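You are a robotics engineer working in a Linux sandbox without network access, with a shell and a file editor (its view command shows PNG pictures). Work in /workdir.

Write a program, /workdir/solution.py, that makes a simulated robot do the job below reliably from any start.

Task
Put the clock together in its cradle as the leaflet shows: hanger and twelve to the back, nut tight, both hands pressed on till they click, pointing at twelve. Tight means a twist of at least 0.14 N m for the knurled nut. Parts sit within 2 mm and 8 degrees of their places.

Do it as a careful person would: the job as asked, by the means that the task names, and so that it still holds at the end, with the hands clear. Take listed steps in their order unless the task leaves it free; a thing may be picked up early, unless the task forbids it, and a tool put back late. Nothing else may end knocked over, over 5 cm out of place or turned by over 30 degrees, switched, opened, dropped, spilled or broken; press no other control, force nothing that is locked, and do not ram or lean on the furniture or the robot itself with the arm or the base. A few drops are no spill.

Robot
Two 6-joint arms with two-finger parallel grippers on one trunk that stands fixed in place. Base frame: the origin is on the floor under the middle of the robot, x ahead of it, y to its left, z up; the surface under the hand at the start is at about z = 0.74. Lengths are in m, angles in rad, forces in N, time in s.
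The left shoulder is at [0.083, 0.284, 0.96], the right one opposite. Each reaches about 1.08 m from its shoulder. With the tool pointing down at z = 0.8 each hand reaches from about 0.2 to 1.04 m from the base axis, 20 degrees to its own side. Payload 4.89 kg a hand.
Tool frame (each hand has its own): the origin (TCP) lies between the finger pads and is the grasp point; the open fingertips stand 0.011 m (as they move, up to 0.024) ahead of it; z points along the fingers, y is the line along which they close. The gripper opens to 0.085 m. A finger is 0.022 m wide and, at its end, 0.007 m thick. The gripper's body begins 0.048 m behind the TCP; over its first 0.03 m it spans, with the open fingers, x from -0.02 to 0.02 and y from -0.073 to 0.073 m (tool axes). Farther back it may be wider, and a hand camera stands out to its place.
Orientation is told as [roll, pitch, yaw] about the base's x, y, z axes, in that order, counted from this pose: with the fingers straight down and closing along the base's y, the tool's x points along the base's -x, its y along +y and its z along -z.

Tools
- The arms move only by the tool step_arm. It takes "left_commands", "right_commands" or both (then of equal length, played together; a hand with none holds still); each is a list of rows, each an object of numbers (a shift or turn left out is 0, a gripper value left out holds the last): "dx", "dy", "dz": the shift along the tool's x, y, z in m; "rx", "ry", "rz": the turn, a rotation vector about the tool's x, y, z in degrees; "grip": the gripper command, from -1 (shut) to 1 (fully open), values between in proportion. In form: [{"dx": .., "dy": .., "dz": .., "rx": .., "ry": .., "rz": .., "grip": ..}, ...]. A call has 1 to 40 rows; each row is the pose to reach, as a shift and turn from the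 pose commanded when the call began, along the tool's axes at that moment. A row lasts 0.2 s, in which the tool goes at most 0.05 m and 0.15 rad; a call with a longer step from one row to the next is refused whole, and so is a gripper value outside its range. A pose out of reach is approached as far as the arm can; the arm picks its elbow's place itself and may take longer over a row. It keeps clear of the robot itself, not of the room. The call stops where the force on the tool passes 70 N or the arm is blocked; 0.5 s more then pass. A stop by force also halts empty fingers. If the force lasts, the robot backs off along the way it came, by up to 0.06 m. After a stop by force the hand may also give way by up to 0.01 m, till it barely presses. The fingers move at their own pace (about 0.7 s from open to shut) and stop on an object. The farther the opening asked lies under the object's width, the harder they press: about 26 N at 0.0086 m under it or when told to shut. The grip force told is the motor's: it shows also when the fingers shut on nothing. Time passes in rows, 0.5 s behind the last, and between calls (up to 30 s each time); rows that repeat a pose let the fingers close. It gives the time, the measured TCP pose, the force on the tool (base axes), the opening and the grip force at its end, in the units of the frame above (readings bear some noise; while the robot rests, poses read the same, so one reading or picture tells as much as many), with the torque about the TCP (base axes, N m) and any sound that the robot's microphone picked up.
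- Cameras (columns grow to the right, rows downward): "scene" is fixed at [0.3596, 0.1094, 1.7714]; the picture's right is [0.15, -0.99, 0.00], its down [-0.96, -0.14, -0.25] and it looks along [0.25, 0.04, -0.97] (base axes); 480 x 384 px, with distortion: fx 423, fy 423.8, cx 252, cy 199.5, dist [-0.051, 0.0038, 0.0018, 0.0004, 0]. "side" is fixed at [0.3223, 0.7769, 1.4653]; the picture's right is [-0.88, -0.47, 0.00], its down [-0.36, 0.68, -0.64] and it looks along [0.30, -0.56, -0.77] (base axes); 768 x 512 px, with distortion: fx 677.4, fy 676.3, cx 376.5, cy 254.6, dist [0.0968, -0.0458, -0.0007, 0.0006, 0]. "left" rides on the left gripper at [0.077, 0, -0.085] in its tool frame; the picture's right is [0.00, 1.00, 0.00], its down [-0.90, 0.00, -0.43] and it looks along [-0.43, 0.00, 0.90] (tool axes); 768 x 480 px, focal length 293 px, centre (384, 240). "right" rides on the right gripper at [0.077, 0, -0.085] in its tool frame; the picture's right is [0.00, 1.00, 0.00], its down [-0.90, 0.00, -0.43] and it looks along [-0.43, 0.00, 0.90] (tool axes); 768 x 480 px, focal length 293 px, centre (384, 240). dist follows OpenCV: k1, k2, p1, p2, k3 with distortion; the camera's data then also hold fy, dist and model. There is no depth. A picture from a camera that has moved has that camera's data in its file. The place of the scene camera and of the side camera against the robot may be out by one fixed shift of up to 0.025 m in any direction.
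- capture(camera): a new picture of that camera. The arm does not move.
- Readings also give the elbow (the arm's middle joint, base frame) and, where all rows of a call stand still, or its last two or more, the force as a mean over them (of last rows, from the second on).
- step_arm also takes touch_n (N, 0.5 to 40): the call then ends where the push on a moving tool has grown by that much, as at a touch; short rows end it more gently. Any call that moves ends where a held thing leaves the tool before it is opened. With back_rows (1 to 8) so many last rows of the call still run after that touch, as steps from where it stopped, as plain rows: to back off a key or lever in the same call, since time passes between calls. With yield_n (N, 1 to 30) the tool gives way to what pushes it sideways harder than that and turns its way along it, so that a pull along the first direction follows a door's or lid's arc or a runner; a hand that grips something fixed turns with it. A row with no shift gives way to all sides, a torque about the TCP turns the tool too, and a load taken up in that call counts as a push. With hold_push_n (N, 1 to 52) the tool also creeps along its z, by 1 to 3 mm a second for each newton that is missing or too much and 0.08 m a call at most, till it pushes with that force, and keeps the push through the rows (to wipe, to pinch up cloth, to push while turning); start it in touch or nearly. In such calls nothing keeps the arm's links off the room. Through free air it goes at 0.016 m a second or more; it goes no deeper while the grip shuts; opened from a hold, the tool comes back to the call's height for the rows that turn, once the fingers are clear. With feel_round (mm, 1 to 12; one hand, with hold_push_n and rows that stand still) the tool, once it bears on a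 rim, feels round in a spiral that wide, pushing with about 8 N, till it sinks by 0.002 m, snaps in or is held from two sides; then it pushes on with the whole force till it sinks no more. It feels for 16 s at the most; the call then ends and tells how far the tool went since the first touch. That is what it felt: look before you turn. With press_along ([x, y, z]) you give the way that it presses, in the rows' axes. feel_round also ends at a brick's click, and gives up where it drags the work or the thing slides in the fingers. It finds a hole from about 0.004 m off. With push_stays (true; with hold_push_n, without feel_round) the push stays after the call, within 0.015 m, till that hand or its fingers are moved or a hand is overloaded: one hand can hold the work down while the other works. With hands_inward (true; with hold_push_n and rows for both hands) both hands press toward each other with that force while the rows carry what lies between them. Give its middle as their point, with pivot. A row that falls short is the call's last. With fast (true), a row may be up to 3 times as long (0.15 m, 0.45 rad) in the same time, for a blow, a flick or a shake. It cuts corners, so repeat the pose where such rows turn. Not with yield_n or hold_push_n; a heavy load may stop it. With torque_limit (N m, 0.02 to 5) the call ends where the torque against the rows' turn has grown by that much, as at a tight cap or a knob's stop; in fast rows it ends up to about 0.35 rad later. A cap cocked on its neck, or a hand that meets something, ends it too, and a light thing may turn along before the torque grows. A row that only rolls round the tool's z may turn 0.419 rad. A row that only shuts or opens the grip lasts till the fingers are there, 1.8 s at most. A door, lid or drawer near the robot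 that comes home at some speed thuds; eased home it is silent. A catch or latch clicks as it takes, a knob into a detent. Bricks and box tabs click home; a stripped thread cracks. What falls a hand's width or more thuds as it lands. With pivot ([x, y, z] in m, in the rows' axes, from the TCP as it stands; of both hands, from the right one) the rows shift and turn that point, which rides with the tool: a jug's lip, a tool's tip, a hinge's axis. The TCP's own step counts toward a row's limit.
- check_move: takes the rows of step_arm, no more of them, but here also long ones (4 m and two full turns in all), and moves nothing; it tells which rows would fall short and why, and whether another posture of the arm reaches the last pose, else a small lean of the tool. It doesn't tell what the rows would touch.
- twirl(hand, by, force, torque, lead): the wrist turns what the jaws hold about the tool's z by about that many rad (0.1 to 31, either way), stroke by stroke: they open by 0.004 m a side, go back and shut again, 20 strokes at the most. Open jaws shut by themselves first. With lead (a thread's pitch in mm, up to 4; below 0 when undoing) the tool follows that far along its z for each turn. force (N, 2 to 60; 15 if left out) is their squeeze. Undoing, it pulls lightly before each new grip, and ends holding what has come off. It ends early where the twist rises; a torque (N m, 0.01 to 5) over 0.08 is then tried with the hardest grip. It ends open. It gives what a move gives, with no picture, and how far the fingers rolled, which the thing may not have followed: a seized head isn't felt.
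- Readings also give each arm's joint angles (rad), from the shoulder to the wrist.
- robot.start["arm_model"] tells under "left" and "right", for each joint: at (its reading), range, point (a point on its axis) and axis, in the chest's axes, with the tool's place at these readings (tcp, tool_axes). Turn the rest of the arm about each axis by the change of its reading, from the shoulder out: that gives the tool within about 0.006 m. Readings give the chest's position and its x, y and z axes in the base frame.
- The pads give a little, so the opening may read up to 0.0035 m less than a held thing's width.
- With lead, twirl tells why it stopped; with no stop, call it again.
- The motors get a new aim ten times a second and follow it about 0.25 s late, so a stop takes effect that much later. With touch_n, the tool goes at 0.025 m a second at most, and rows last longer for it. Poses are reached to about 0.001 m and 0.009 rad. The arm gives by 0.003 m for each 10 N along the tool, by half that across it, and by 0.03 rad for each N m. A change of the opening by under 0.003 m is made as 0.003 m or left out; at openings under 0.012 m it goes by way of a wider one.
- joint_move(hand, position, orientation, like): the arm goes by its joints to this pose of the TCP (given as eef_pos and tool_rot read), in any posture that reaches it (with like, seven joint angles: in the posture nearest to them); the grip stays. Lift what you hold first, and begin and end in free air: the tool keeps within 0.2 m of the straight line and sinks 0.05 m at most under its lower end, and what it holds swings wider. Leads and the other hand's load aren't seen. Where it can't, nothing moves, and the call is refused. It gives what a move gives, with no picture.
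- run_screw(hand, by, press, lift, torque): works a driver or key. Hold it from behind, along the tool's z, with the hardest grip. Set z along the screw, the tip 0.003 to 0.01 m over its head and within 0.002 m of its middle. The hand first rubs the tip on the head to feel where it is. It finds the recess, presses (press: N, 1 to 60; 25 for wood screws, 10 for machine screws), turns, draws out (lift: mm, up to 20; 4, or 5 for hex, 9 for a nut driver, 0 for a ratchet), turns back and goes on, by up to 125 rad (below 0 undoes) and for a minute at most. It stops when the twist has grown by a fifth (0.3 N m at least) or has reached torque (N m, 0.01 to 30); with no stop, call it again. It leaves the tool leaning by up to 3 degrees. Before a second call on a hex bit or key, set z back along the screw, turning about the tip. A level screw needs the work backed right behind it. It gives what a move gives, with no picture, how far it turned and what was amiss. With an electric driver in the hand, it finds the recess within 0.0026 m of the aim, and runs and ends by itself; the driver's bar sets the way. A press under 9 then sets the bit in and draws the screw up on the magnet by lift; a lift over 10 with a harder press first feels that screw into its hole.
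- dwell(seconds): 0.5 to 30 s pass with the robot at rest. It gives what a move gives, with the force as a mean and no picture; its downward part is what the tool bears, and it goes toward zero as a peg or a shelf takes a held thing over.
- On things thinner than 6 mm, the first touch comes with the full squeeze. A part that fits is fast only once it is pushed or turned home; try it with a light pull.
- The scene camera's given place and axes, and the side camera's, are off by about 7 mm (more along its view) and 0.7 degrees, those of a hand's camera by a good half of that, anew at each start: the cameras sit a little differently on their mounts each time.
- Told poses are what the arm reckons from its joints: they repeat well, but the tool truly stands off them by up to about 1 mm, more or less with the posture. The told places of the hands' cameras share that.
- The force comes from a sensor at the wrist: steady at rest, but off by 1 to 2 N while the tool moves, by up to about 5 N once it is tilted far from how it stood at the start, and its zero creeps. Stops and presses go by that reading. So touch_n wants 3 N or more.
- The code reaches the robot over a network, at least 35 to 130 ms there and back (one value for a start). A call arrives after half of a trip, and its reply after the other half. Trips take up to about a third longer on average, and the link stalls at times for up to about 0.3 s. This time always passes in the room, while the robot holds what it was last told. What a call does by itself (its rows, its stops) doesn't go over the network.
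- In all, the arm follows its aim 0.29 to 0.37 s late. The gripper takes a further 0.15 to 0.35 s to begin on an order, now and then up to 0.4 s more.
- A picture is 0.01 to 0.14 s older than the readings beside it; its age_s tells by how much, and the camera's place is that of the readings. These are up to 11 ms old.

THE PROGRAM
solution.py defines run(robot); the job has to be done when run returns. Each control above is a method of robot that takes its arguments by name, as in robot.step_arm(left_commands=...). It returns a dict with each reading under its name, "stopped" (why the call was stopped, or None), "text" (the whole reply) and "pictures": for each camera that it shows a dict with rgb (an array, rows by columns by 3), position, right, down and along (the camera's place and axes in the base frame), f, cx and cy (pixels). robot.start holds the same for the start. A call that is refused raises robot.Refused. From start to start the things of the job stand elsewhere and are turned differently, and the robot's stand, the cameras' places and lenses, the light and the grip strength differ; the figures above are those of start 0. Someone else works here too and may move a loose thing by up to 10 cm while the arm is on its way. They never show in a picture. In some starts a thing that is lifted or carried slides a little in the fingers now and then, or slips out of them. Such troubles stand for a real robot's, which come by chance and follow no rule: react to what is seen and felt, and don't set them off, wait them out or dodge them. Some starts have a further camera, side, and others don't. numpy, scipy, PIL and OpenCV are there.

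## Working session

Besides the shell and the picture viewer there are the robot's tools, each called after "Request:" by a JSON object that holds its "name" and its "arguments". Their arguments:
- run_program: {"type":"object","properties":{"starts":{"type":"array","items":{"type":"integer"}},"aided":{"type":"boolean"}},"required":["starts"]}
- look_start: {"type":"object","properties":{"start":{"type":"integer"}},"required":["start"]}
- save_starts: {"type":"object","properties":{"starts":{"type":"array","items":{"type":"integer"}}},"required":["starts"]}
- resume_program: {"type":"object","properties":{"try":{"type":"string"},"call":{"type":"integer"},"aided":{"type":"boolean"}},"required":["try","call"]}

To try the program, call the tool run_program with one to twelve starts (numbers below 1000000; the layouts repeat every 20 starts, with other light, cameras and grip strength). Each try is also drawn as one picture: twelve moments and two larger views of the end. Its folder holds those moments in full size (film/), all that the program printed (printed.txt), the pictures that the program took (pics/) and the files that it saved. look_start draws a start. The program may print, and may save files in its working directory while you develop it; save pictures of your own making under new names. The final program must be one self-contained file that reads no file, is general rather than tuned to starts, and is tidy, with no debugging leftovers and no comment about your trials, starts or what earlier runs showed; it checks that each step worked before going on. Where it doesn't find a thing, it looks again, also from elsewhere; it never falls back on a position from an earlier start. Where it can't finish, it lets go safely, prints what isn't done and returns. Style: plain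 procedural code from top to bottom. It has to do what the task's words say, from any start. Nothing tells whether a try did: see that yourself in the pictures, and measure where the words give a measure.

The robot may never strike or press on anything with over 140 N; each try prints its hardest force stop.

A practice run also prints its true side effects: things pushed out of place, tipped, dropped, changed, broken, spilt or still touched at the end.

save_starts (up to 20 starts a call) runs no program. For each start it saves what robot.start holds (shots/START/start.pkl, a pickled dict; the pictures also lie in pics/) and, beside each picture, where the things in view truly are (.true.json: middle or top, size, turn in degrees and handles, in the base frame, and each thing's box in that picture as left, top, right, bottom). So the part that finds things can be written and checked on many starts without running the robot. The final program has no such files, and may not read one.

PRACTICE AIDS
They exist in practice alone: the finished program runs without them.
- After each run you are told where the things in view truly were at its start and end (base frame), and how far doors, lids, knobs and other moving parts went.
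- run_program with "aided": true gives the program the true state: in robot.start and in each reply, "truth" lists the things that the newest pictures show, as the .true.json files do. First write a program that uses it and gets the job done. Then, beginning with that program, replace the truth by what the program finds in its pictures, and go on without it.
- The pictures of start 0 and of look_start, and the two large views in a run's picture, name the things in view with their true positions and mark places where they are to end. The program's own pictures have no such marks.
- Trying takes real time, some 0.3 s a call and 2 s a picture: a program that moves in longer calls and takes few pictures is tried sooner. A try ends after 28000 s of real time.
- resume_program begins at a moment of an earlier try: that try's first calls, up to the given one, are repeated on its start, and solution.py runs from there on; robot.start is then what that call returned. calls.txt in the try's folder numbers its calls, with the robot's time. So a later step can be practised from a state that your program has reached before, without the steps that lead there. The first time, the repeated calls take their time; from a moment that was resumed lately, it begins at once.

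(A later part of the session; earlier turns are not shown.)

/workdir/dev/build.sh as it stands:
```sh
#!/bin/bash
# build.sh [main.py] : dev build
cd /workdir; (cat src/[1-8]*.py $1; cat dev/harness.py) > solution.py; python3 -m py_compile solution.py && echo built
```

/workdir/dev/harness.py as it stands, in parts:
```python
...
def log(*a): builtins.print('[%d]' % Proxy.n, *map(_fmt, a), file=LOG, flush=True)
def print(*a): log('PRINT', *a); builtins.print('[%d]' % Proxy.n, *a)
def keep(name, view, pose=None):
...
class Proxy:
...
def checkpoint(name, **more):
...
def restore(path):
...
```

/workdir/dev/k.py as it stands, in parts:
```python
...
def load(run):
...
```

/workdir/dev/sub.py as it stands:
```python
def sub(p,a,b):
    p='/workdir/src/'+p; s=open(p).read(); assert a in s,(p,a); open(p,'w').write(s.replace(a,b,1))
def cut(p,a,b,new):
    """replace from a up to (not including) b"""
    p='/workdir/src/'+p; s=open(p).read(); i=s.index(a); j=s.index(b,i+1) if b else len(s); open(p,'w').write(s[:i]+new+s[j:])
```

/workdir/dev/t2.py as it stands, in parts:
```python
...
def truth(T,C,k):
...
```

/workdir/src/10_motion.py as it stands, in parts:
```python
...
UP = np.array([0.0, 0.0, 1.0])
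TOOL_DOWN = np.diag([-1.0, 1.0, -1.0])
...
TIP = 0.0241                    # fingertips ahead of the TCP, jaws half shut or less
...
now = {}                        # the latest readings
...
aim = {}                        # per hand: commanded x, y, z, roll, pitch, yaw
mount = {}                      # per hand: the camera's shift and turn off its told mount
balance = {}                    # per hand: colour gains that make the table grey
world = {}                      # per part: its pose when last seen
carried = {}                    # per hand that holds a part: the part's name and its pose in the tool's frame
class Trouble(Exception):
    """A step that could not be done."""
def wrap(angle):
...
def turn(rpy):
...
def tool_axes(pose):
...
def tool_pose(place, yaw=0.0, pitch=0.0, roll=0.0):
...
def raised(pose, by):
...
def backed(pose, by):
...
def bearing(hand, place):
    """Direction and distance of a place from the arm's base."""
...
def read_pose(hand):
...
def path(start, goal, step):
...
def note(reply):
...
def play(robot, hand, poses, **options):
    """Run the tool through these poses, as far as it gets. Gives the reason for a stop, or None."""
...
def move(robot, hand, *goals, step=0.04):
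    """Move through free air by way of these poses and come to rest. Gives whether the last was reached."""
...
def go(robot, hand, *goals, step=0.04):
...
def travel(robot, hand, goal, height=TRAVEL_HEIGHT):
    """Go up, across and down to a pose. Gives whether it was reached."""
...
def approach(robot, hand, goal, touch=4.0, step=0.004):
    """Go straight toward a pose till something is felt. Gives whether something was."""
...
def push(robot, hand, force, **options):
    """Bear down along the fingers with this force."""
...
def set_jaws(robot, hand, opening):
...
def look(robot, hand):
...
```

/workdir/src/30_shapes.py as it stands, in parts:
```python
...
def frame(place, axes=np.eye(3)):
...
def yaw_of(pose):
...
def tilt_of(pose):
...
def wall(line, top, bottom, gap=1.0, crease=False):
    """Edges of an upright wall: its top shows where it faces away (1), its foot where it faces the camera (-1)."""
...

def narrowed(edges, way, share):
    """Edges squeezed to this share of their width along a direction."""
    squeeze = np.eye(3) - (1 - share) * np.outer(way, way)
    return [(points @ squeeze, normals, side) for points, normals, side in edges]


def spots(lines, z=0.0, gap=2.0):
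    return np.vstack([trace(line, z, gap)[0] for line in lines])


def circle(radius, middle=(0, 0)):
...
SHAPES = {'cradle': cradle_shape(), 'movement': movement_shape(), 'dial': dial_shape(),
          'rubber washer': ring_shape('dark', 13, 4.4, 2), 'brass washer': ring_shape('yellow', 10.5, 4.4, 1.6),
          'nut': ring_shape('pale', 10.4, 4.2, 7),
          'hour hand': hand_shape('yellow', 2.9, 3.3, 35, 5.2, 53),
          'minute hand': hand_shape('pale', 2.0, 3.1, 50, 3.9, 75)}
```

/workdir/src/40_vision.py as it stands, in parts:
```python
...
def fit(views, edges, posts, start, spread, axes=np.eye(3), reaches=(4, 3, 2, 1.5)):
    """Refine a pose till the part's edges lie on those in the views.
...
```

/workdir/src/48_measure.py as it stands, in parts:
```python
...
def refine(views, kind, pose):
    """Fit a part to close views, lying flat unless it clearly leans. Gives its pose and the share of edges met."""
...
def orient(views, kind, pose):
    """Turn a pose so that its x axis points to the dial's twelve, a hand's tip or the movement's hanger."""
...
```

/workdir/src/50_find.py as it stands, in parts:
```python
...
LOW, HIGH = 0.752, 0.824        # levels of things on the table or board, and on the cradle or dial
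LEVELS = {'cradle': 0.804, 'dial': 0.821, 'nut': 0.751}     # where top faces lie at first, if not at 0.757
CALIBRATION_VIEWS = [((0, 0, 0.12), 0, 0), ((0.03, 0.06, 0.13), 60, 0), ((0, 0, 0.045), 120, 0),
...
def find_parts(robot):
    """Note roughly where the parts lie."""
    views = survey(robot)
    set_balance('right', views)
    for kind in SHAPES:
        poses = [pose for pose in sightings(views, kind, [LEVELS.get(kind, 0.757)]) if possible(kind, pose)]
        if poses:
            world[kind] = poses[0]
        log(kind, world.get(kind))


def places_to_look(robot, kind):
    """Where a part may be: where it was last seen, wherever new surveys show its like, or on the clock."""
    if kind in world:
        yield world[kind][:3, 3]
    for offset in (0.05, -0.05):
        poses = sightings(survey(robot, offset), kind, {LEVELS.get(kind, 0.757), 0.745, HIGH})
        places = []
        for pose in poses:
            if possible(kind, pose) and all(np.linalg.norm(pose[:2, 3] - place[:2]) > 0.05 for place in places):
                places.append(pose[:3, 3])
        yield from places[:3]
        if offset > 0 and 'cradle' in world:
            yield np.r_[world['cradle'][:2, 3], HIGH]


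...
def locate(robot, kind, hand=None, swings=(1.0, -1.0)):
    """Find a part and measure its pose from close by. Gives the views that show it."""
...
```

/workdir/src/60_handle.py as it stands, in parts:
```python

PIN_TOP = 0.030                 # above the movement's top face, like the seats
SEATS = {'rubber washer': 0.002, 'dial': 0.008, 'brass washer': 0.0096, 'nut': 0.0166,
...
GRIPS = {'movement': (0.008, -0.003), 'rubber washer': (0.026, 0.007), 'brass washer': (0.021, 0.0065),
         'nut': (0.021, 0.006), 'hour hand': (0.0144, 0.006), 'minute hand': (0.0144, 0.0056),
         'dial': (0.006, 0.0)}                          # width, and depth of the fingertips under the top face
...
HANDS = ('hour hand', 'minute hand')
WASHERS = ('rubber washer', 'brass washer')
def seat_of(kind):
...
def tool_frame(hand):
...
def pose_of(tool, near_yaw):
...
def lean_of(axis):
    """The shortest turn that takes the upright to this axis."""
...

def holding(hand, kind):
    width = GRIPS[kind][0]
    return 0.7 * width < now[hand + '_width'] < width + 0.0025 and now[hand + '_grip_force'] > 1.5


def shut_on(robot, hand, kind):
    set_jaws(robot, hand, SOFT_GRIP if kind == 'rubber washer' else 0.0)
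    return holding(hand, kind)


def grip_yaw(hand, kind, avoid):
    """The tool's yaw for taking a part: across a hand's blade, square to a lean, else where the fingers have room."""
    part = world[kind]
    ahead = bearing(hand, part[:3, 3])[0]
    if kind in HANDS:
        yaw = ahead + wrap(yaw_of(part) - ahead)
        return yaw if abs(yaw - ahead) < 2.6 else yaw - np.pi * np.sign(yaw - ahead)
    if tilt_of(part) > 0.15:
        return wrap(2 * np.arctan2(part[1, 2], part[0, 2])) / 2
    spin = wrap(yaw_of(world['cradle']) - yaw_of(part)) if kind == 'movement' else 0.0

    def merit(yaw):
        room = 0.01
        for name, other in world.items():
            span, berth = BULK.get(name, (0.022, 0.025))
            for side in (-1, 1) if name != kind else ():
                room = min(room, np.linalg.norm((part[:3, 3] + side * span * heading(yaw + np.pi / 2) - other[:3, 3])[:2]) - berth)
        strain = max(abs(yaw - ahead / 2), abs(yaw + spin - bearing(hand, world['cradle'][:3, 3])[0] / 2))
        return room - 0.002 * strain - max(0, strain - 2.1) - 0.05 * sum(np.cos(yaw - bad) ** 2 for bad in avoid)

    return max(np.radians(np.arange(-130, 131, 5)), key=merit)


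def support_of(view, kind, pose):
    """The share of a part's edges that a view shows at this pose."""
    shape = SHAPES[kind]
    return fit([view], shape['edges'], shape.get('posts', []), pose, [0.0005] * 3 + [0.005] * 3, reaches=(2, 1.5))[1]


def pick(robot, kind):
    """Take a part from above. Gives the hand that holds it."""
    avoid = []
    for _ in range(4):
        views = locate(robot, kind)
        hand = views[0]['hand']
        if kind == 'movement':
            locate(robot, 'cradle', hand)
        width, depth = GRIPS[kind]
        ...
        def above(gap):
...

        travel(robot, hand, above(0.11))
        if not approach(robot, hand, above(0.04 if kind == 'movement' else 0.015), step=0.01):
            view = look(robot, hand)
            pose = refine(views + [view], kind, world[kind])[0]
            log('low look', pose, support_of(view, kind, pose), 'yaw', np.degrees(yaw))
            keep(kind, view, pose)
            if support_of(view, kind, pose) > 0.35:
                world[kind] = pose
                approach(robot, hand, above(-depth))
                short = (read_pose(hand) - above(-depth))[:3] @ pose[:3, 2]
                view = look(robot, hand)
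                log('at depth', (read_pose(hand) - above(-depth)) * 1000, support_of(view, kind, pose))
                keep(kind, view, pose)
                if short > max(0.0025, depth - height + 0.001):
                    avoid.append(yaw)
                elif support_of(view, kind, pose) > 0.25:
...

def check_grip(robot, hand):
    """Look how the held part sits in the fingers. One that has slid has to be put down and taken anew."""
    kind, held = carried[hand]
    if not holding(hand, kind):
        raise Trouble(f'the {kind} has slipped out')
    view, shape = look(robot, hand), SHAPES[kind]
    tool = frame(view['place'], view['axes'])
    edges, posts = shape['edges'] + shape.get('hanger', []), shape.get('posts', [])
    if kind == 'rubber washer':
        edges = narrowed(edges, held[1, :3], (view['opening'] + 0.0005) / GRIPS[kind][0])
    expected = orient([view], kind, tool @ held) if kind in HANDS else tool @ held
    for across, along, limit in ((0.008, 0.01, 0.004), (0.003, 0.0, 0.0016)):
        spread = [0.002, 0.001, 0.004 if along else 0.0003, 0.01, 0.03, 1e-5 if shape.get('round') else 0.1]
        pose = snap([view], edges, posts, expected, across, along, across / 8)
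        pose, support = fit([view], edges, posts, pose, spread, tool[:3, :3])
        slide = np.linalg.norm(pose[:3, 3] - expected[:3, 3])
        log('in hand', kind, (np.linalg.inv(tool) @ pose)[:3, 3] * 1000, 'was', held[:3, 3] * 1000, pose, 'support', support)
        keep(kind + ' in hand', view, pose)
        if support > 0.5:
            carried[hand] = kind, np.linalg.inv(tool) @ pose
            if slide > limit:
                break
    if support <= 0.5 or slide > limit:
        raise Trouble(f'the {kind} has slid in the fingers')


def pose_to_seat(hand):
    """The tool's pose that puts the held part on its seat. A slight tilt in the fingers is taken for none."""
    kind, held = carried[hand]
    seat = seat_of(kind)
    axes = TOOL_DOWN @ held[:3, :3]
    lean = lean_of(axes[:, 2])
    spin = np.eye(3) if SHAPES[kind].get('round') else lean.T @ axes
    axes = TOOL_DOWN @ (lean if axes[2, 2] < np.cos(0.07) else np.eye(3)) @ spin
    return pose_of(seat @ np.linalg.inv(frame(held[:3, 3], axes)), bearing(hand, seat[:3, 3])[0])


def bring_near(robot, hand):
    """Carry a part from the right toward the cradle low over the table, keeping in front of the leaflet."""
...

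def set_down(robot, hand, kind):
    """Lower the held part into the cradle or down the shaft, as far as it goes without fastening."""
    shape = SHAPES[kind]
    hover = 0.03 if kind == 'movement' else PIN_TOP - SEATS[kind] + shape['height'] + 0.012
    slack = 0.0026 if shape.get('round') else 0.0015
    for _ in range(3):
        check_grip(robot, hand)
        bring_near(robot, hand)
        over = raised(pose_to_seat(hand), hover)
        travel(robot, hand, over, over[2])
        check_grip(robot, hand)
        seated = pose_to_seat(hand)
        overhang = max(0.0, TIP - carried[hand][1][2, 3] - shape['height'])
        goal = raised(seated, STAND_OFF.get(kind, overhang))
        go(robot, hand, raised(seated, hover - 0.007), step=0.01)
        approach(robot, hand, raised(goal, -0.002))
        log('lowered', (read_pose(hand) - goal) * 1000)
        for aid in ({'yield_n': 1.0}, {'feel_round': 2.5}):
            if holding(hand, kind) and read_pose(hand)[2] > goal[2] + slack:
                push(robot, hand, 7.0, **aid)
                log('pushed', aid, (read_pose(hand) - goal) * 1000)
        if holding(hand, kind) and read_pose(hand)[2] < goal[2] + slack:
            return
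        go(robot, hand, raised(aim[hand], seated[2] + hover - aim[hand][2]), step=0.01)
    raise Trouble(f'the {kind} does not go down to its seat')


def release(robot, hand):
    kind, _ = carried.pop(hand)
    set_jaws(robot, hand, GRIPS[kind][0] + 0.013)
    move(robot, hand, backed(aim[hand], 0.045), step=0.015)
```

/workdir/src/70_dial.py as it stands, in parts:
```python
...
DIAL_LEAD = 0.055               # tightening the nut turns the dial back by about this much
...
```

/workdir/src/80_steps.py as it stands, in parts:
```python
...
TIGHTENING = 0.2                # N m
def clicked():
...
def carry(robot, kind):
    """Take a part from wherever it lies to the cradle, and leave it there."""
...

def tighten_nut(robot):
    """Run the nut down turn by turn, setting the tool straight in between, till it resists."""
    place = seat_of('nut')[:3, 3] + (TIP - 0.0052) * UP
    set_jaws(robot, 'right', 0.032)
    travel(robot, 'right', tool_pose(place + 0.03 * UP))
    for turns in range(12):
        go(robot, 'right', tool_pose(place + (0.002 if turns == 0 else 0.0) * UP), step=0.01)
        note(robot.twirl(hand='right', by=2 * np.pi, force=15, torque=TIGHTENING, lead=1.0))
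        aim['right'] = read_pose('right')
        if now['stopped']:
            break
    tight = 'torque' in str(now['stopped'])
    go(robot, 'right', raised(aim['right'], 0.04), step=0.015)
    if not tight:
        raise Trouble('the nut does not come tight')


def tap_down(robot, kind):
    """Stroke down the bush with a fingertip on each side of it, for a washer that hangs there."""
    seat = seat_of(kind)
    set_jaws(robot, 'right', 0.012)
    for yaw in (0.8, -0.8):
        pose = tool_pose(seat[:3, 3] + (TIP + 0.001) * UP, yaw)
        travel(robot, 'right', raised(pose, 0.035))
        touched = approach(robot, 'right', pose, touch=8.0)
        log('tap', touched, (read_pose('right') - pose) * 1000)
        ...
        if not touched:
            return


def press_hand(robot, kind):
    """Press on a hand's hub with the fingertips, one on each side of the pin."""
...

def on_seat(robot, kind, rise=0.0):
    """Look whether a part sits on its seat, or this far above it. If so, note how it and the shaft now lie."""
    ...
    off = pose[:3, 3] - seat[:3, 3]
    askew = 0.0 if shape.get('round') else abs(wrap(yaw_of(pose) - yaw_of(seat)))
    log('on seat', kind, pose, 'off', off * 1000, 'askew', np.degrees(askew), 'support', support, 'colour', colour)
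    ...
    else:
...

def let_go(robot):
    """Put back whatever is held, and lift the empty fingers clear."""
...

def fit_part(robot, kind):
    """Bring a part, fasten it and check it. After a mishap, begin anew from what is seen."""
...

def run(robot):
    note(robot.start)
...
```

Request:
{"name": "resume_program", "arguments": {"try": "021_start5", "call": 100, "aided": true}}

```text
start 5: the program crashed; ended at 234 s after 34 calls; force stops 0; side effects: none; picture: runs/031_start5/film.png
truly, at the start (base frame, m): clock movement middle [0.643, -0.145, 0.763], turned -83.0 degrees; rubber washer middle [0.736, -0.243, 0.756], turned -111.0 degrees; poured clock face middle [0.683, 0.277, 0.818], turned -35.0 degrees; brass washer middle [0.717, -0.294, 0.756], turned -111.0 degrees; knurled nut middle [0.627, -0.447, 0.744], turned 2.0 degrees; hour hand middle [0.829, -0.305, 0.758], turned -111.0 degrees; minute hand middle [0.818, -0.365, 0.758], turned -111.0 degrees; dial rest middle [0.683, 0.277, 0.777], turned -63.0 degrees; clock parts board middle [0.78, -0.318, 0.747], turned -111.0 degrees
truly, at the end (base frame, m): clock movement middle [0.746, -0.03, 0.825], turned -90.0 degrees; rubber washer middle [0.735, -0.029, 0.819], turned -122.0 degrees; poured clock face middle [0.683, 0.277, 0.818], turned -35.0 degrees; brass washer middle [0.717, -0.294, 0.756], turned -111.0 degrees; knurled nut middle [0.627, -0.447, 0.744], turned 2.0 degrees; hour hand middle [0.829, -0.305, 0.758], turned -111.0 degrees; minute hand middle [0.818, -0.365, 0.758], turned -111.0 degrees; leaflet middle [1.009, 0.076, 0.873], turned -76.0 degrees; clock parts board middle [0.78, -0.318, 0.747], turned -111.0 degrees; dial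 rest middle [0.683, 0.277, 0.777], turned -63.0 degrees
over (0, 0) ([0.735, -0.03, 0.861], -122.0, 7) [0.7359, -0.0295, 0.8784] 0.0251 1.9
   after False ([0.735, -0.03, 0.819], -122.0, 0) [0.7359, -0.0299, 0.8992] 0.0393 0.0
   regrip True [ 0.3  0.  24.5] 0.0251 0.1
over (1.0, 0) ([0.735, -0.029, 0.819], -122.0, 0) [0.7363, -0.0297, 0.8859] 0.0248 0.0
   after False ([0.735, -0.029, 0.819], -122.0, 0) [0.7366, -0.0295, 0.9072] 0.0389 0.1
Traceback (most recent call last):
  File "solution.py", line 1360, in run
    try: main(Proxy(robot))
         ~~~~^^^^^^^^^^^^^^
  File "solution.py", line 1304, in main
    go(robot, 'right', raised(aim['right'], 0.045), step=0.01)
    ~~^^^^^^^^^^^^^^^^^^^^^^^^^^^^^^^^^^^^^^^^^^^^^^^^^^^^^^^^
  File "solution.py", line 130, in go
    if not move(robot, hand, *goals, step=step):
           ~~~~^^^^^^^^^^^^^^^^^^^^^^^^^^^^^^^^
  File "solution.py", line 117, in move
    raise Trouble(f'the {hand} arm stopped: {stop}')
<run_path>.Trouble: the right arm stopped: stopped in row 3 (right hand): the held thing left the tool; the commanded pose is now the measured one
```

```bash
cd /workdir && tail -19 runs/031*/trace.txt | cut -c1-170
```

```text
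112 step_arm r t202 p[ 736.6 -243.7  799. ] r[ 0.1  0.  10.1] F[-0.5 -0.3 -1.1] w25.1 g2  | 
113 step_arm r t205 p[735.9 -29.5 878.4] r[-0.2  0.1 -0.4] F[-0.4 -0.8 -0.7] w25.1 g2  | 
115 step_arm r t207 p[735.8 -29.6 853.7] r[-0.2  0.1 -0.4] F[-0.2  0.3  0.8] w26.1 g4 {'touch_n': 4.0} | 
116 step_arm r t209 p[735.8 -29.6 853.7] r[-0.2  0.1 -0.4] F[0.1 0.2 0.6] w39.3 g0  | 
117 step_arm r t211 p[735.9 -29.9 899.2] r[-0.2  0.1 -0.4] F[-0.4 -0.3 -1.2] w39.3 g0  | 
119 step_arm r t212 p[735.9 -29.9 899.1] r[-0.2  0.1 -0.4] F[-0.2 -0.4 -1.3] w39.3 g0  | 
120 step_arm r t213 p[736.1 -29.6 860.8] r[-0.1  0.   0.1] F[-0.6  0.  -0.1] w39.3 g0  | 
121 step_arm r t215 p[735.3 -29.4 841.4] r[-0.1  0.   0.1] F[ 0.3 -0.8  0.3] w39.3 g0 {'touch_n': 3.0} | 
122 step_arm r t217 p[735.6 -29.2 844.4] r[ 0.  -0.2  0.1] F[-1.3 -1.1  6.4] w22.8 g2  | 
123 step_arm r t219 p[735.5 -29.1 886. ] r[-0.1  0.   0.1] F[-0.5 -0.2 -0.3] w25.1 g0  | 
124 step_arm r t220 p[736.3 -29.7 885.9] r[-0.1  0.  -0.4] F[-0.7 -0.2 -0.2] w24.8 g0  | 
126 step_arm r t223 p[736.4 -29.6 861.8] r[-0.1  0.  -0.4] F[ 0.  -0.6  0.2] w24.8 g0 {'touch_n': 4.0} | 
127 step_arm r t224 p[736.3 -29.5 861.8] r[-0.1  0.  -0.4] F[ 0.1 -0.7 -0.1] w38.9 g0  | 
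128 step_arm r t226 p[736.6 -29.5 907.2] r[-0.1 -0.1 -0.4] F[-0.2 -0.6 -1. ] w38.9 g0  | 
130 step_arm r t227 p[736.5 -29.5 907. ] r[-0.1  0.  -0.4] F[-0.1 -0.6 -1. ] w38.9 g0  | 
131 step_arm r t229 p[735.6 -29.3 860.7] r[-0.1  0.  -0.4] F[-0.4 -0.6 -0.3] w38.9 g0  | 
132 step_arm r t231 p[735.2 -29.  841.1] r[ 0.2 -0.1 -0.1] F[-0.8 -0.6  1.1] w38.9 g0 {'touch_n': 3.0} | 
133 step_arm r t232 p[735.3 -29.2 842.8] r[ 0.1 -0.1 -0.1] F[-0.3 -0.2  2.8] w26.1 g3  | 
134 step_arm r t234 p[735.2 -29.4 865.7] r[ 0.2 -0.1 -0.1] F[-0.3 -0.9 -0.6] w24.1 g0  | stopped in row 3 (right hand): the held thing left the tool; the commanded pose i
```

```bash
cd /workdir && cat > dev/r1.py <<'E'
def show(robot, kind, *a):
    look(robot, 'right'); t=Proxy.truth.get(kind); builtins.print(*a, t and (t['centre'],t['yaw'],t['tilt']), now['right_eef_pos'], now['right_width'], now['right_grip_force'])
    return t
def main(robot):
    global SOFT_GRIP
    SOFT_GRIP = 0.024
    restore('/workdir/runs/021_start5/cp_rubber_washer.pkl')
    for kind, spot, h in (('rubber washer', [0.55, -0.15], 0.002), ('brass washer', [0.55, -0.25], 0.0016)):
        pick(robot, kind); carried.clear()
        travel(robot, 'right', tool_pose(np.r_[spot, 0.74 + TIP + 0.002]), 0.82)
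        set_jaws(robot, 'right', 0.039)
        for force, ask in ((3, 0.024), (8, 0.024), (15, 0.024), (25, 0.024), (8, 0.022), (15, 0.022)) if 'rubber' in kind else ((3, 0), (8, 0), (15, 0), (25, 0), (15, 0.0195)):
            set_jaws(robot, 'right', GRIPS[kind][0] + 0.008)
            go(robot, 'right', raised(aim['right'], 0.78 - aim['right'][2]))
            look(robot, 'right'); c = np.array(Proxy.truth[kind]['centre'])
            pose = tool_pose(np.r_[c[:2], 0.74 + TIP])
            go(robot, 'right', raised(pose, 0.005))
            approach(robot, 'right', raised(pose, -0.003), touch=3.0)
            z0 = now['right_eef_pos'][2]
            if force > 3: push(robot, 'right', force)
            z1 = now['right_eef_pos'][2]
            set_jaws(robot, 'right', ask)
            a = (z0, z1, now['right_eef_pos'][2], now['right_width'], now['right_grip_force'], now['right_wrist_force'][2])
            try: go(robot, 'right', raised(pose, 0.008), step=0.005)
            except Trouble as t: pass
            show(robot, kind, force, ask, a)
            play(robot, 'right', [raised(pose, 0.001)] * 3)
        set_jaws(robot, 'right', 0.039)
        go(robot, 'right', raised(pose, 0.1))
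E
dev/build.sh dev/r1.py
```

```text
built
```

Request:
{"name": "resume_program", "arguments": {"try": "021_start5", "call": 100, "aided": true}}

```text
start 5: the program ran to its end; ended at 391 s after 142 calls; force stops 0; side effects: none; picture: runs/032_start5/film.png
truly, at the start (base frame, m): clock movement middle [0.643, -0.145, 0.763], turned -83.0 degrees; rubber washer middle [0.736, -0.243, 0.756], turned -111.0 degrees; poured clock face middle [0.683, 0.277, 0.818], turned -35.0 degrees; brass washer middle [0.717, -0.294, 0.756], turned -111.0 degrees; knurled nut middle [0.627, -0.447, 0.744], turned 2.0 degrees; hour hand middle [0.829, -0.305, 0.758], turned -111.0 degrees; minute hand middle [0.818, -0.365, 0.758], turned -111.0 degrees; dial rest middle [0.683, 0.277, 0.777], turned -63.0 degrees; clock parts board middle [0.78, -0.318, 0.747], turned -111.0 degrees
truly, at the end (base frame, m): clock movement middle [0.746, -0.03, 0.825], turned -90.0 degrees; rubber washer middle [0.549, -0.148, 0.741], turned -130.0 degrees; poured clock face middle [0.683, 0.277, 0.818], turned -35.0 degrees; brass washer middle [0.55, -0.243, 0.741], turned -132.0 degrees; knurled nut middle [0.627, -0.447, 0.744], turned 2.0 degrees; hour hand middle [0.829, -0.305, 0.758], turned -111.0 degrees; minute hand middle [0.818, -0.365, 0.758], turned -111.0 degrees; clock parts board middle [0.78, -0.318, 0.747], turned -111.0 degrees
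3 0.024 (0.7637, 0.7637, 0.7656, 0.0244, 1.6, 4.2) ([0.55, -0.15, 0.741], -128.0, 0) [0.55, -0.1498, 0.7721] 0.0241 0.2
8 0.024 (0.7638, 0.7637, 0.7643, 0.0248, 2.8, 9.4) ([0.55, -0.15, 0.741], -128.0, 0) [0.55, -0.1495, 0.7732] 0.0241 0.1
15 0.024 (0.7636, 0.7635, 0.7661, 0.0221, 6.4, 19.6) ([0.55, -0.149, 0.741], -129.0, 0) [0.5497, -0.149, 0.7746] 0.0241 0.1
25 0.024 (0.7636, 0.763, 0.7662, 0.0211, 1.7, 5.3) ([0.55, -0.148, 0.741], -129.0, 0) [0.5499, -0.1496, 0.7719] 0.0244 0.2
8 0.022 (0.7636, 0.7635, 0.7661, 0.0221, 5.1, 16.1) ([0.55, -0.148, 0.741], -129.0, 0) [0.5504, -0.1479, 0.7728] 0.0205 0.1
15 0.022 (0.7638, 0.7637, 0.7644, 0.0244, 6.2, 14.7) ([0.549, -0.148, 0.748], -130.0, 2) [0.55, -0.1477, 0.7717] 0.0241 3.6
3 0 (0.764, 0.764, 0.7658, 0.0, 19.9, 5.5) ([0.55, -0.249, 0.741], -132.0, 0) [0.5499, -0.2488, 0.7719] 0.0 20.9
8 0 (0.764, 0.7639, 0.7658, 0.0, 20.1, 13.3) ([0.55, -0.251, 0.741], -132.0, 0) [0.5502, -0.2513, 0.7728] 0.0 24.6
15 0 (0.7639, 0.7638, 0.7658, 0.0, 19.9, 17.9) ([0.55, -0.254, 0.741], -133.0, 0) [0.5498, -0.2549, 0.7743] 0.0 24.0
25 0 (0.764, 0.7639, 0.7657, 0.0, 9.9, 25.6) ([0.55, -0.249, 0.741], -132.0, 0) [0.5495, -0.2499, 0.7767] 0.0 24.3
15 0.0195 (0.7641, 0.7639, 0.766, 0.0168, 0.6, 18.6) ([0.55, -0.243, 0.741], -132.0, 0) [0.5501, -0.2429, 0.7749] 0.0195 0.1
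```

```bash
cd /workdir && cat > dev/r1.py <<'E'
def show(robot, kind, *a):
    look(robot, 'right'); t=Proxy.truth.get(kind); builtins.print(*a, t and (t['centre'],t['yaw'],t['tilt']), now['right_eef_pos'], now['right_width'], now['right_grip_force'])
    return t
def main(robot):
    global SOFT_GRIP
    SOFT_GRIP = 0.024
    restore('/workdir/runs/021_start5/cp_rubber_washer.pkl')
    for kind, spot, h in (('brass washer', [0.5, -0.25], 0.0016), ('rubber washer', [0.5, -0.15], 0.002)):
        pick(robot, kind); carried.clear()
        travel(robot, 'right', tool_pose(np.r_[spot, 0.74 + TIP + 0.002]), 0.82)
        set_jaws(robot, 'right', 0.039)
        for pitch, force, ask in ((30, 3, 0.024), (45, 3, 0.024), (60, 3, 0.024), (45, 8, 0.023)) if 'rubber' in kind else ((30, 3, 0), (45, 3, 0), (60, 3, 0), (60, 3, 0.0195), (45, 10, 0.0195)):
            set_jaws(robot, 'right', GRIPS[kind][0] + 0.008)
            go(robot, 'right', raised(aim['right'], 0.78 - aim['right'][2]))
            look(robot, 'right'); c = np.array(Proxy.truth[kind]['centre'])
            pose = tool_pose(np.r_[c[:2], 0.74], 0.0, np.radians(pitch))
            pose[:3] -= tool_axes(pose) @ [-0.011, 0, TIP]
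            go(robot, 'right', raised(pose, 0.02), raised(pose, 0.005))
            approach(robot, 'right', raised(pose, -0.005), touch=3.0)
            z0 = now['right_eef_pos'][2] - pose[2]
            if force > 3: play(robot, 'right', [raised(aim['right'], -0.0003 * force)] * 3)
            set_jaws(robot, 'right', ask)
            a = np.array([z0 * 1000, (now['right_eef_pos'][2] - pose[2]) * 1000, now['right_width'] * 1000, now['right_grip_force'], now['right_wrist_force'][2]])
            try: go(robot, 'right', raised(pose, 0.008), step=0.005)
            except Trouble as t: pass
            show(robot, kind, pitch, force, ask, a)
            play(robot, 'right', [raised(pose, 0.001)] * 3)
        set_jaws(robot, 'right', 0.039)
        go(robot, 'right', raised(pose, 0.1), tool_pose(pose[:3] + 0.1 * UP))
E
dev/build.sh dev/r1.py
```

```text
built
```

Request:
{"name": "resume_program", "arguments": {"try": "021_start5", "call": 100, "aided": true}}

```text
start 5: the program ran to its end; ended at 369 s after 129 calls; force stops 0; side effects: none; picture: runs/033_start5/film.png
truly, at the start (base frame, m): clock movement middle [0.643, -0.145, 0.763], turned -83.0 degrees; rubber washer middle [0.736, -0.243, 0.756], turned -111.0 degrees; poured clock face middle [0.683, 0.277, 0.818], turned -35.0 degrees; brass washer middle [0.717, -0.294, 0.756], turned -111.0 degrees; knurled nut middle [0.627, -0.447, 0.744], turned 2.0 degrees; hour hand middle [0.829, -0.305, 0.758], turned -111.0 degrees; minute hand middle [0.818, -0.365, 0.758], turned -111.0 degrees; dial rest middle [0.683, 0.277, 0.777], turned -63.0 degrees; clock parts board middle [0.78, -0.318, 0.747], turned -111.0 degrees
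truly, at the end (base frame, m): clock movement middle [0.746, -0.03, 0.825], turned -90.0 degrees; rubber washer middle [0.499, -0.149, 0.741], turned -123.0 degrees; poured clock face middle [0.683, 0.277, 0.818], turned -35.0 degrees; brass washer middle [0.445, -0.256, 0.741], turned -59.0 degrees; knurled nut middle [0.627, -0.447, 0.744], turned 2.0 degrees; hour hand middle [0.829, -0.305, 0.758], turned -111.0 degrees; minute hand middle [0.818, -0.365, 0.758], turned -111.0 degrees; clock parts board middle [0.78, -0.318, 0.747], turned -111.0 degrees
30 3 0 [-0.2  1.2  0.  20.4  0.8] ([0.498, -0.25, 0.741], -122.0, 0) [0.5027, -0.2501, 0.7742] 0.0 24.2
45 3 0 [-0.   0.2  0.  23.8 -3.6] ([0.461, -0.255, 0.741], -88.0, 0) [0.508, -0.2536, 0.7727] 0.0 24.3
60 3 0 [ 0.   0.2  0.  24.1 -5.2] ([0.448, -0.256, 0.741], -56.0, 0) [0.4765, -0.2558, 0.7693] 0.0 23.7
60 3 0.0195 [ 0.   0.2 20.8  1.3 -4.4] ([0.449, -0.255, 0.748], -56.0, 0) [0.4635, -0.2558, 0.7695] 0.0208 1.4
45 10 0.0195 [-0.1  0.1 18.8  0.7 -3.3] ([0.445, -0.256, 0.741], -59.0, 0) [0.4575, -0.2564, 0.773] 0.0185 0.1
30 3 0.024 [-0.5  0.2 25.1  2.6 -1. ] ([0.499, -0.15, 0.749], -121.0, 1) [0.5017, -0.1497, 0.7744] 0.0251 2.9
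45 3 0.024 [-0.4  0.1 25.1  2.5 -2.3] ([0.499, -0.15, 0.749], -121.0, 0) [0.5082, -0.1499, 0.7729] 0.0251 3.5
60 3 0.024 [-0.3  0.1 24.8  2.7 -3.3] ([0.499, -0.15, 0.749], -121.0, 0) [0.5145, -0.1499, 0.77] 0.0248 2.7
45 8 0.023 [-0.1  0.1 25.1  4.   4.1] ([0.498, -0.15, 0.749], -122.0, 3) [0.5077, -0.1504, 0.7727] 0.0244 4.4
```

```bash
cd /workdir
cat > dev/t22.py <<'E'
import sys; sys.path.insert(0,'/workdir/dev')
from k import *
data=[]
for d in sorted(glob.glob('/workdir/runs/021*'))[:8]:
    K,m,b=pickle.load(open(d+'/kept.pkl','rb'))
    V={n:v for n,name,v,p in K if name=='view'}
    for kind in ('rubber washer','brass washer'):
        r=[(n,p) for n,name,v,p in K if name==kind and p is not None]
        if r: n,p=r[0]; data.append((kind,[V[k] for k in (n-6,n-4,n,n+2) if k in V],p,m,b))
for kind,R,H in (('rubber washer',13,2),('brass washer',10.5,1.6)):
  for e,do,di in ((0.2,0,0),(0.5,0,0),(0.8,0,0),(0.5,-0.15,0),(0.5,-0.15,0.15),(0.8,-0.15,0.15),(0.2,-0.15,0.15),(0.2,-0.3,0.3)):
    edges=wall(circle(R+do),-e,e-H,0.7)+wall(circle(4.4+di)[::-1],-e,e-H,0.7)
    out=[]
    for k,views,p,m,b in data:
        if k!=kind: continue
        mount.update(m); balance.update(b)
        q,s=fit(views,edges,[],p,[0.003]*3+[1e-5]*3)
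        q1,s1=fit(views[-1:],edges,[],q,[0.003]*3+[1e-5]*3)
        out.append((s,q[2,3]*1000,s1,(q1[2,3]-q[2,3])*1000))
    print(kind,e,do,di,np.mean(out,0).round(3).tolist())
E
python3 dev/t22.py
```

```text
rubber washer 0.2 0 0 [0.886, 756.165, 0.874, -0.116]
rubber washer 0.5 0 0 [0.901, 756.364, 0.908, 0.791]
rubber washer 0.8 0 0 [0.863, 756.534, 0.86, 1.658]
rubber washer 0.5 -0.15 0 [0.867, 756.568, 0.903, 1.706]
rubber washer 0.5 -0.15 0.15 [0.847, 756.56, 0.862, 1.647]
rubber washer 0.8 -0.15 0.15 [0.783, 756.85, 0.775, 2.477]
rubber washer 0.2 -0.15 0.15 [0.889, 756.376, 0.884, 0.725]
rubber washer 0.2 -0.3 0.3 [0.812, 756.6, 0.831, 1.552]
brass washer 0.2 0 0 [0.818, 755.896, 0.832, -0.137]
brass washer 0.5 0 0 [0.849, 756.135, 0.864, 0.927]
brass washer 0.8 0 0 [0.832, 756.275, 0.812, 1.807]
brass washer 0.5 -0.15 0 [0.833, 756.29, 0.873, 2.062]
brass washer 0.5 -0.15 0.15 [0.847, 756.275, 0.87, 1.834]
brass washer 0.8 -0.15 0.15 [0.801, 756.451, 0.754, 2.622]
brass washer 0.2 -0.15 0.15 [0.866, 756.13, 0.893, 0.906]
brass washer 0.2 -0.3 0.3 [0.837, 756.279, 0.887, 1.974]
```

```bash
cd /workdir && PYTHONPATH=dev python3 - <<'E'
from sub import *
cut('60_handle.py',"PIN_TOP =","BULK =","""BUSH_TOP, PIN_TOP = 0.017, 0.030                # above the movement's top face, like the seats
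SEATS = {'rubber washer': 0.002, 'dial': 0.008, 'brass washer': 0.0096, 'nut': 0.0166,
         'hour hand': 0.0237, 'minute hand': 0.0305}
STAND_OFF = {'nut': 0.0055, 'hour hand': 0.0013, 'minute hand': 0.0013}     # above the seat, till fastened
GRIPS = {'movement': (0.008, -0.003), 'rubber washer': (0.026, 0.007), 'brass washer': (0.021, 0.0065),
         'nut': (0.021, 0.006), 'hour hand': (0.0144, 0.006), 'minute hand': (0.0144, 0.0056),
         'dial': (0.006, 0.0)}                  # width, and depth of the fingertips under the top face
LEAN = 1.05                     # of the tool over a washer that lies flat: only the fingers' corners hold it
CORNER = np.array([-0.0115, 0.0, TIP - 0.0009])
""")
cut('60_handle.py',"def holding(","def grip_yaw",'''def holding(hand, kind):
    width = GRIPS[kind][0]
    return 0.7 * width < now[hand + '_width'] < width + 0.0025 and now[hand + '_grip_force'] > 0.5


def leaning(hand):
    return aim[hand][4] > 0.8


def shut_on(robot, hand, kind):
    """Grip a part. A hard squeeze would shoot rubber, or what the fingers' corners hold, out of them."""
    set_jaws(robot, hand, GRIPS[kind][0] - 0.0018 if kind == 'rubber washer' or leaning(hand) else 0.0)
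    return holding(hand, kind)


''')
sub('60_handle.py',"def support_of(",'''def plan_grip(hand, kind, avoid):
    """The tool's yaw and lean for taking a part, and how deep the fingers go under its top face."""
    part = world[kind]
    if kind in WASHERS and tilt_of(part) < 0.15 and abs(part[2, 3] - ON_POSTS) > 0.004:
        swing = (-1.75, -1.1, -0.4)[len(avoid) % 3]
        return bearing(hand, part[:3, 3])[0] + swing, LEAN, SHAPES[kind]['height'] + 0.0015
    return grip_yaw(hand, kind, avoid), 0.0, GRIPS[kind][1]


def grip_pose(kind, yaw, lean, gap):
    """The tool's pose with the fingers' lowest point this far above the part's top face."""
    axis = world[kind][:3, 2]
    axes = lean_of(axis) @ turn([0, lean, yaw]) @ TOOL_DOWN
    return pose_of(frame(world[kind][:3, 3] + gap * axis - axes @ (CORNER if lean else TIP * UP), axes), yaw)


def support_of(''')
cut('60_handle.py',"def pick(","def check_grip",'''def reach_for(robot, hand, kind, views, avoid):
    """Bring the open fingers down round a part that these views show. Gives whether they got there."""
    yaw, lean, depth = plan_grip(hand, kind, avoid)
    travel(robot, hand, grip_pose(kind, yaw, lean, 0.11))
    if approach(robot, hand, grip_pose(kind, yaw, lean, 0.04 if kind == 'movement' else 0.015), step=0.01):
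        avoid.append(yaw)
        return False
    view = look(robot, hand)
    pose = refine(views + [view], kind, world[kind])[0]
    log('low look', pose, support_of(view, kind, pose), 'yaw', np.degrees(yaw), 'lean', lean)
    keep(kind, view, pose)
    if support_of(view, kind, pose) < 0.35:
        return False
    world[kind] = pose
    goal = grip_pose(kind, yaw, lean, -depth)
    approach(robot, hand, goal)
    view = look(robot, hand)
    log('at depth', (read_pose(hand) - goal) * 1000, support_of(view, kind, pose))
    keep(kind, view, pose)
    if (read_pose(hand) - goal)[:3] @ pose[:3, 2] > max(0.0025, depth - SHAPES[kind]['height'] + 0.001):
        avoid.append(yaw)
        return False
    return support_of(view, kind, pose) > 0.25


def pick(robot, kind):
    """Take a part from above. Gives the hand that holds it."""
    avoid = []
    for _ in range(4):
        views = locate(robot, kind)
        hand = views[0]['hand']
        if kind == 'movement':
            locate(robot, 'cradle', hand)
        set_jaws(robot, hand, GRIPS[kind][0] + 0.013)
        if reach_for(robot, hand, kind, views, avoid):
            if shut_on(robot, hand, kind):
                carried[hand] = kind, np.linalg.inv(tool_frame(hand)) @ world[kind]
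                go(robot, hand, raised(aim[hand], 0.025), step=0.01)
                return hand
            set_jaws(robot, hand, GRIPS[kind][0] + 0.013)
        move(robot, hand, backed(aim[hand], 0.06))
    raise Trouble(f'the {kind} could not be gripped')


''')
sub('60_handle.py',"""    if kind == 'rubber washer':
        edges = narrowed(edges, held[1, :3], (view['opening'] + 0.0005) / GRIPS[kind][0])
""","")
cut('30_shapes.py',"def narrowed(","def spots(","")
sub('60_handle.py',"""        spread = [0.002, 0.001, 0.004 if along else 0.0003, 0.01, 0.03, 1e-5 if shape.get('round') else 0.1]
""","""        spread = [0.002, 0.001, 0.004 if along else 0.0003] + tilts
""")
sub('60_handle.py',"""    expected = orient(""","""    tilts = [0.05, 0.05, 1e-5] if kind in WASHERS else [0.01, 0.03, 1e-5 if kind == 'nut' else 0.1]
    expected = orient(""")
sub('60_handle.py',"""    seat = seat_of(kind)
    axes = TOOL_DOWN @ held""","""    seat = seat_of(kind) @ frame(np.zeros(3), turn([0, 0, -1.9 if leaning(hand) else 0.0]))
    axes = TOOL_DOWN @ held""")
cut('60_handle.py',"def set_down(","def release",'''def set_down(robot, hand, kind):
    """Lower the held part into the cradle or down the shaft: a washer to the bush, others till they need fastening."""
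    height = SHAPES[kind]['height']
    hover = 0.03 if kind == 'movement' else PIN_TOP - SEATS[kind] + height + 0.012
    stop = BUSH_TOP - SEATS[kind] + height + 0.001 if kind in WASHERS else STAND_OFF.get(kind, 0.0)
    slack = 0.0026 if SHAPES[kind].get('round') else 0.0015
    for _ in range(3):
        check_grip(robot, hand)
        bring_near(robot, hand)
        over = raised(pose_to_seat(hand), hover)
        travel(robot, hand, over, over[2])
        check_grip(robot, hand)
        seated = pose_to_seat(hand)
        go(robot, hand, raised(seated, hover - 0.007), step=0.01)
        approach(robot, hand, raised(seated, stop - (0.0 if kind in WASHERS else 0.002)))
        log('lowered', (read_pose(hand) - raised(seated, stop)) * 1000)
        for aid in ({'yield_n': 1.0}, {'feel_round': 2.5}):
            if kind not in WASHERS and holding(hand, kind) and read_pose(hand)[2] > seated[2] + stop + slack:
                push(robot, hand, 7.0, **aid)
                log('pushed', aid, (read_pose(hand) - raised(seated, stop)) * 1000)
        if holding(hand, kind) and read_pose(hand)[2] < seated[2] + stop + slack:
            return
        go(robot, hand, raised(aim[hand], seated[2] + hover - aim[hand][2]), step=0.01)
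    raise Trouble(f'the {kind} does not go down to its seat')


''')
sub('50_find.py',"LEVELS = {'cradle': 0.804, 'dial': 0.821, 'nut': 0.751}     # where top faces lie at first, if not at 0.757",
"ON_POSTS = 0.757                # where top faces lie at first, except for these:\nLEVELS = {'cradle': 0.804, 'dial': 0.821, 'nut': 0.751}")
sub('50_find.py',"[LEVELS.get(kind, 0.757)]","[LEVELS.get(kind, ON_POSTS)]")
sub('50_find.py',"{LEVELS.get(kind, 0.757), 0.745, HIGH}","{LEVELS.get(kind, ON_POSTS), 0.745, HIGH}")

cut('80_steps.py',"def tighten_nut(","def tap_down",'''def over_nut(robot, rise):
    """Put the open fingers round the nut, with the tool straight."""
    pose = tool_pose(seat_of('nut')[:3, 3] + (TIP - 0.0052 + rise) * UP)
    if aim['right'][2] > pose[2] + 0.01:
        set_jaws(robot, 'right', 0.032)
        travel(robot, 'right', raised(pose, 0.03))
    go(robot, 'right', pose, step=0.01)


def twirl(robot, angle):
    note(robot.twirl(hand='right', by=angle, force=15, torque=TIGHTENING * (1 if angle > 0 else 3),
                     lead=float(np.sign(angle))))
    aim['right'] = read_pose('right')
    return str(now['stopped'] or '')


def tighten_nut(robot):
    """Run the nut down turn by turn till it resists."""
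    for turns in range(12):
        over_nut(robot, 0.0 if turns else 0.002)
        stop = twirl(robot, 2 * np.pi)
        if stop:
            break
    go(robot, 'right', raised(aim['right'], 0.04), step=0.015)
    if 'torque' not in stop:
        raise Trouble('the nut does not come tight')


''')
sub('80_steps.py',"def on_seat(",'''def askew(kind):
    """The turn that would make a seated part point to the back."""
    return wrap(yaw_of(seat_of(kind)) - yaw_of(world[kind]))


def roll_tool(robot, angle, **options):
    goal = aim['right'] + [0, 0, 0, 0, 0, angle]
    play(robot, 'right', path(aim['right'], goal, 0.01) + [goal] * 2, **options)
    aim['right'] = read_pose('right')


def turn_hand(robot, kind):
    """Take a seated hand by its hub and turn it to twelve."""
    pose = tool_pose(world[kind][:3, 3] + (TIP - 0.005) * UP, wrap(2 * yaw_of(world[kind])) / 2)
    set_jaws(robot, 'right', 0.024)
    travel(robot, 'right', raised(pose, 0.02))
    if not approach(robot, 'right', pose) and shut_on(robot, 'right', kind):
        roll_tool(robot, askew(kind), torque_limit=0.15)
    set_jaws(robot, 'right', 0.024)
    go(robot, 'right', raised(aim['right'], 0.04), step=0.015)


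def turn_dial(robot):
    """Turn the loose dial's twelve to the back, with a fingertip on each side of the shaft."""
    angle = askew('dial') + DIAL_LEAD
    pose = tool_pose(world['dial'][:3, 3] + TIP * UP, -angle / 2)
    set_jaws(robot, 'right', 0.044)
    travel(robot, 'right', raised(pose, 0.035))
    if approach(robot, 'right', raised(pose, -0.005)):
        roll_tool(robot, angle, hold_push_n=8.0)
    go(robot, 'right', raised(aim['right'], 0.05), step=0.015)


def on_seat(''')
cut('80_steps.py',"    askew = 0.0 if shape","    world[kind] = pose","""    log('on seat', kind, pose, 'off', off * 1000, 'support', support, 'colour', colour)
    keep(kind, views[-1], pose)
    if min(support, colour) < 0.4 or np.linalg.norm(off[:2]) > 0.003 or abs(off[2]) > 0.0022 or tilt_of(pose) > 0.11:
        return False
    if kind == 'movement' and abs(wrap(yaw_of(pose) - yaw_of(seat))) > 0.1:
        return False
""")
cut('80_steps.py',"def fit_part(","def run(",'''def set_straight(robot, kind):
    """Turn what points amiss. Gives whether all pointed right as it was."""
    if kind in HANDS and abs(askew(kind)) > 0.06:
        turn_hand(robot, kind)
    elif kind == 'nut' and abs(askew('dial')) > 0.1:
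        over_nut(robot, 0.0)
        twirl(robot, -np.pi)
        set_jaws(robot, 'right', 0.032)
        go(robot, 'right', raised(aim['right'], 0.04), step=0.015)
        turn_dial(robot)
    elif kind == 'dial' and abs(askew('dial') + DIAL_LEAD) > 0.05:
        turn_dial(robot)
    else:
        return True
    return False


def fit_part(robot, kind):
    """Bring a part, fasten it and check it. After a mishap, begin anew from what is seen."""
    for attempt in range(6):
        try:
            if attempt and kind in WASHERS:
                tap_down(robot, kind)
            if not (attempt and any(on_seat(robot, kind, rise) for rise in {0.0, STAND_OFF.get(kind, 0.0)})):
                carry(robot, kind)
            if kind == 'nut':
                tighten_nut(robot)
            elif kind in HANDS and not clicked():
                press_hand(robot, kind)
            if on_seat(robot, kind) and set_straight(robot, kind):
                return
            print(f'The {kind} did not sit right.')
        except (Trouble, robot.Refused) as trouble:
            print(f'With the {kind}: {trouble}.')
            let_go(robot)
    raise Trouble(f'the {kind} could not be fitted')


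''')
E
cat > dev/inj.py <<'E'
def show(robot, kind, *a):
    look(robot, 'right'); t=Proxy.truth.get(kind); builtins.print(*a, kind, t and (t['centre'],t['yaw'],t['tilt']))
    return t
def drop_at(robot, kind, place, yaw=0.0, pitch=0.0, roll=0.0):
    """dev: carry the part to a place and let it fall; then react as to a slip"""
    hand = pick(robot, kind)
    travel(robot, hand, tool_pose(place, yaw, pitch, roll), 0.89)
    set_jaws(robot, hand, 0.04); robot.dwell(seconds=2)
    go(robot, hand, tool_pose(np.r_[place[:2], max(place[2], 0.88)]))
    show(robot, kind, 'dropped')
    let_go(robot)
E
cat > dev/r1.py <<'E'
def main(robot):
    restore('/workdir/runs/021_start5/cp_rubber_washer.pkl')
    drop_at(robot, 'rubber washer', [0.68, -0.17, 0.8])
    fit_part(robot, 'rubber washer')
    fit_part(robot, 'dial')
    world['dial'] = frame(np.zeros(3), turn([0, 0, 0.3])) @ frame(np.zeros(3)); world['dial'][:3, 3] = seat_of('dial')[:3, 3]
    turn_dial(robot); show(robot, 'dial', 'turned')
    builtins.print(on_seat(robot, 'dial'), set_straight(robot, 'dial')); show(robot, 'dial', 'straight')
    on_seat(robot, 'dial')
    checkpoint('brass washer')
    drop_at(robot, 'brass washer', [0.66, -0.2, 0.8])
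    fit_part(robot, 'brass washer')
    checkpoint('nut')
E
dev/build.sh "dev/inj.py dev/r1.py"
```

```text
built
```

Request:
{"name": "resume_program", "arguments": {"try": "021_start5", "call": 100, "aided": true}}

```text
start 5: the program ran to its end; ended at 499 s after 175 calls; force stops 0; side effects: none; picture: runs/034_start5/film.png
truly, at the start (base frame, m): clock movement middle [0.643, -0.145, 0.763], turned -83.0 degrees; rubber washer middle [0.736, -0.243, 0.756], turned -111.0 degrees; poured clock face middle [0.683, 0.277, 0.818], turned -35.0 degrees; brass washer middle [0.717, -0.294, 0.756], turned -111.0 degrees; knurled nut middle [0.627, -0.447, 0.744], turned 2.0 degrees; hour hand middle [0.829, -0.305, 0.758], turned -111.0 degrees; minute hand middle [0.818, -0.365, 0.758], turned -111.0 degrees; dial rest middle [0.683, 0.277, 0.777], turned -63.0 degrees; clock parts board middle [0.78, -0.318, 0.747], turned -111.0 degrees
truly, at the end (base frame, m): clock movement middle [0.746, -0.03, 0.825], turned -90.0 degrees; rubber washer middle [0.736, -0.03, 0.819], turned -148.0 degrees; poured clock face middle [0.736, -0.03, 0.823], turned -88.0 degrees; brass washer middle [0.736, -0.029, 0.827], turned -151.0 degrees; knurled nut middle [0.627, -0.447, 0.744], turned 2.0 degrees; hour hand middle [0.829, -0.305, 0.758], turned -111.0 degrees; minute hand middle [0.818, -0.365, 0.758], turned -111.0 degrees; leaflet middle [1.009, 0.076, 0.873], turned -76.0 degrees; clock parts board middle [0.78, -0.318, 0.747], turned -111.0 degrees; dial rest middle [0.683, 0.277, 0.777], turned -63.0 degrees
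dropped rubber washer ([0.68, -0.171, 0.741], -121.0, 0)
turned dial ([0.736, -0.03, 0.823], -100.0, 0)
True False
straight dial ([0.736, -0.03, 0.823], -88.0, 0)
dropped brass washer ([0.659, -0.2, 0.741], -122.0, 0)
```

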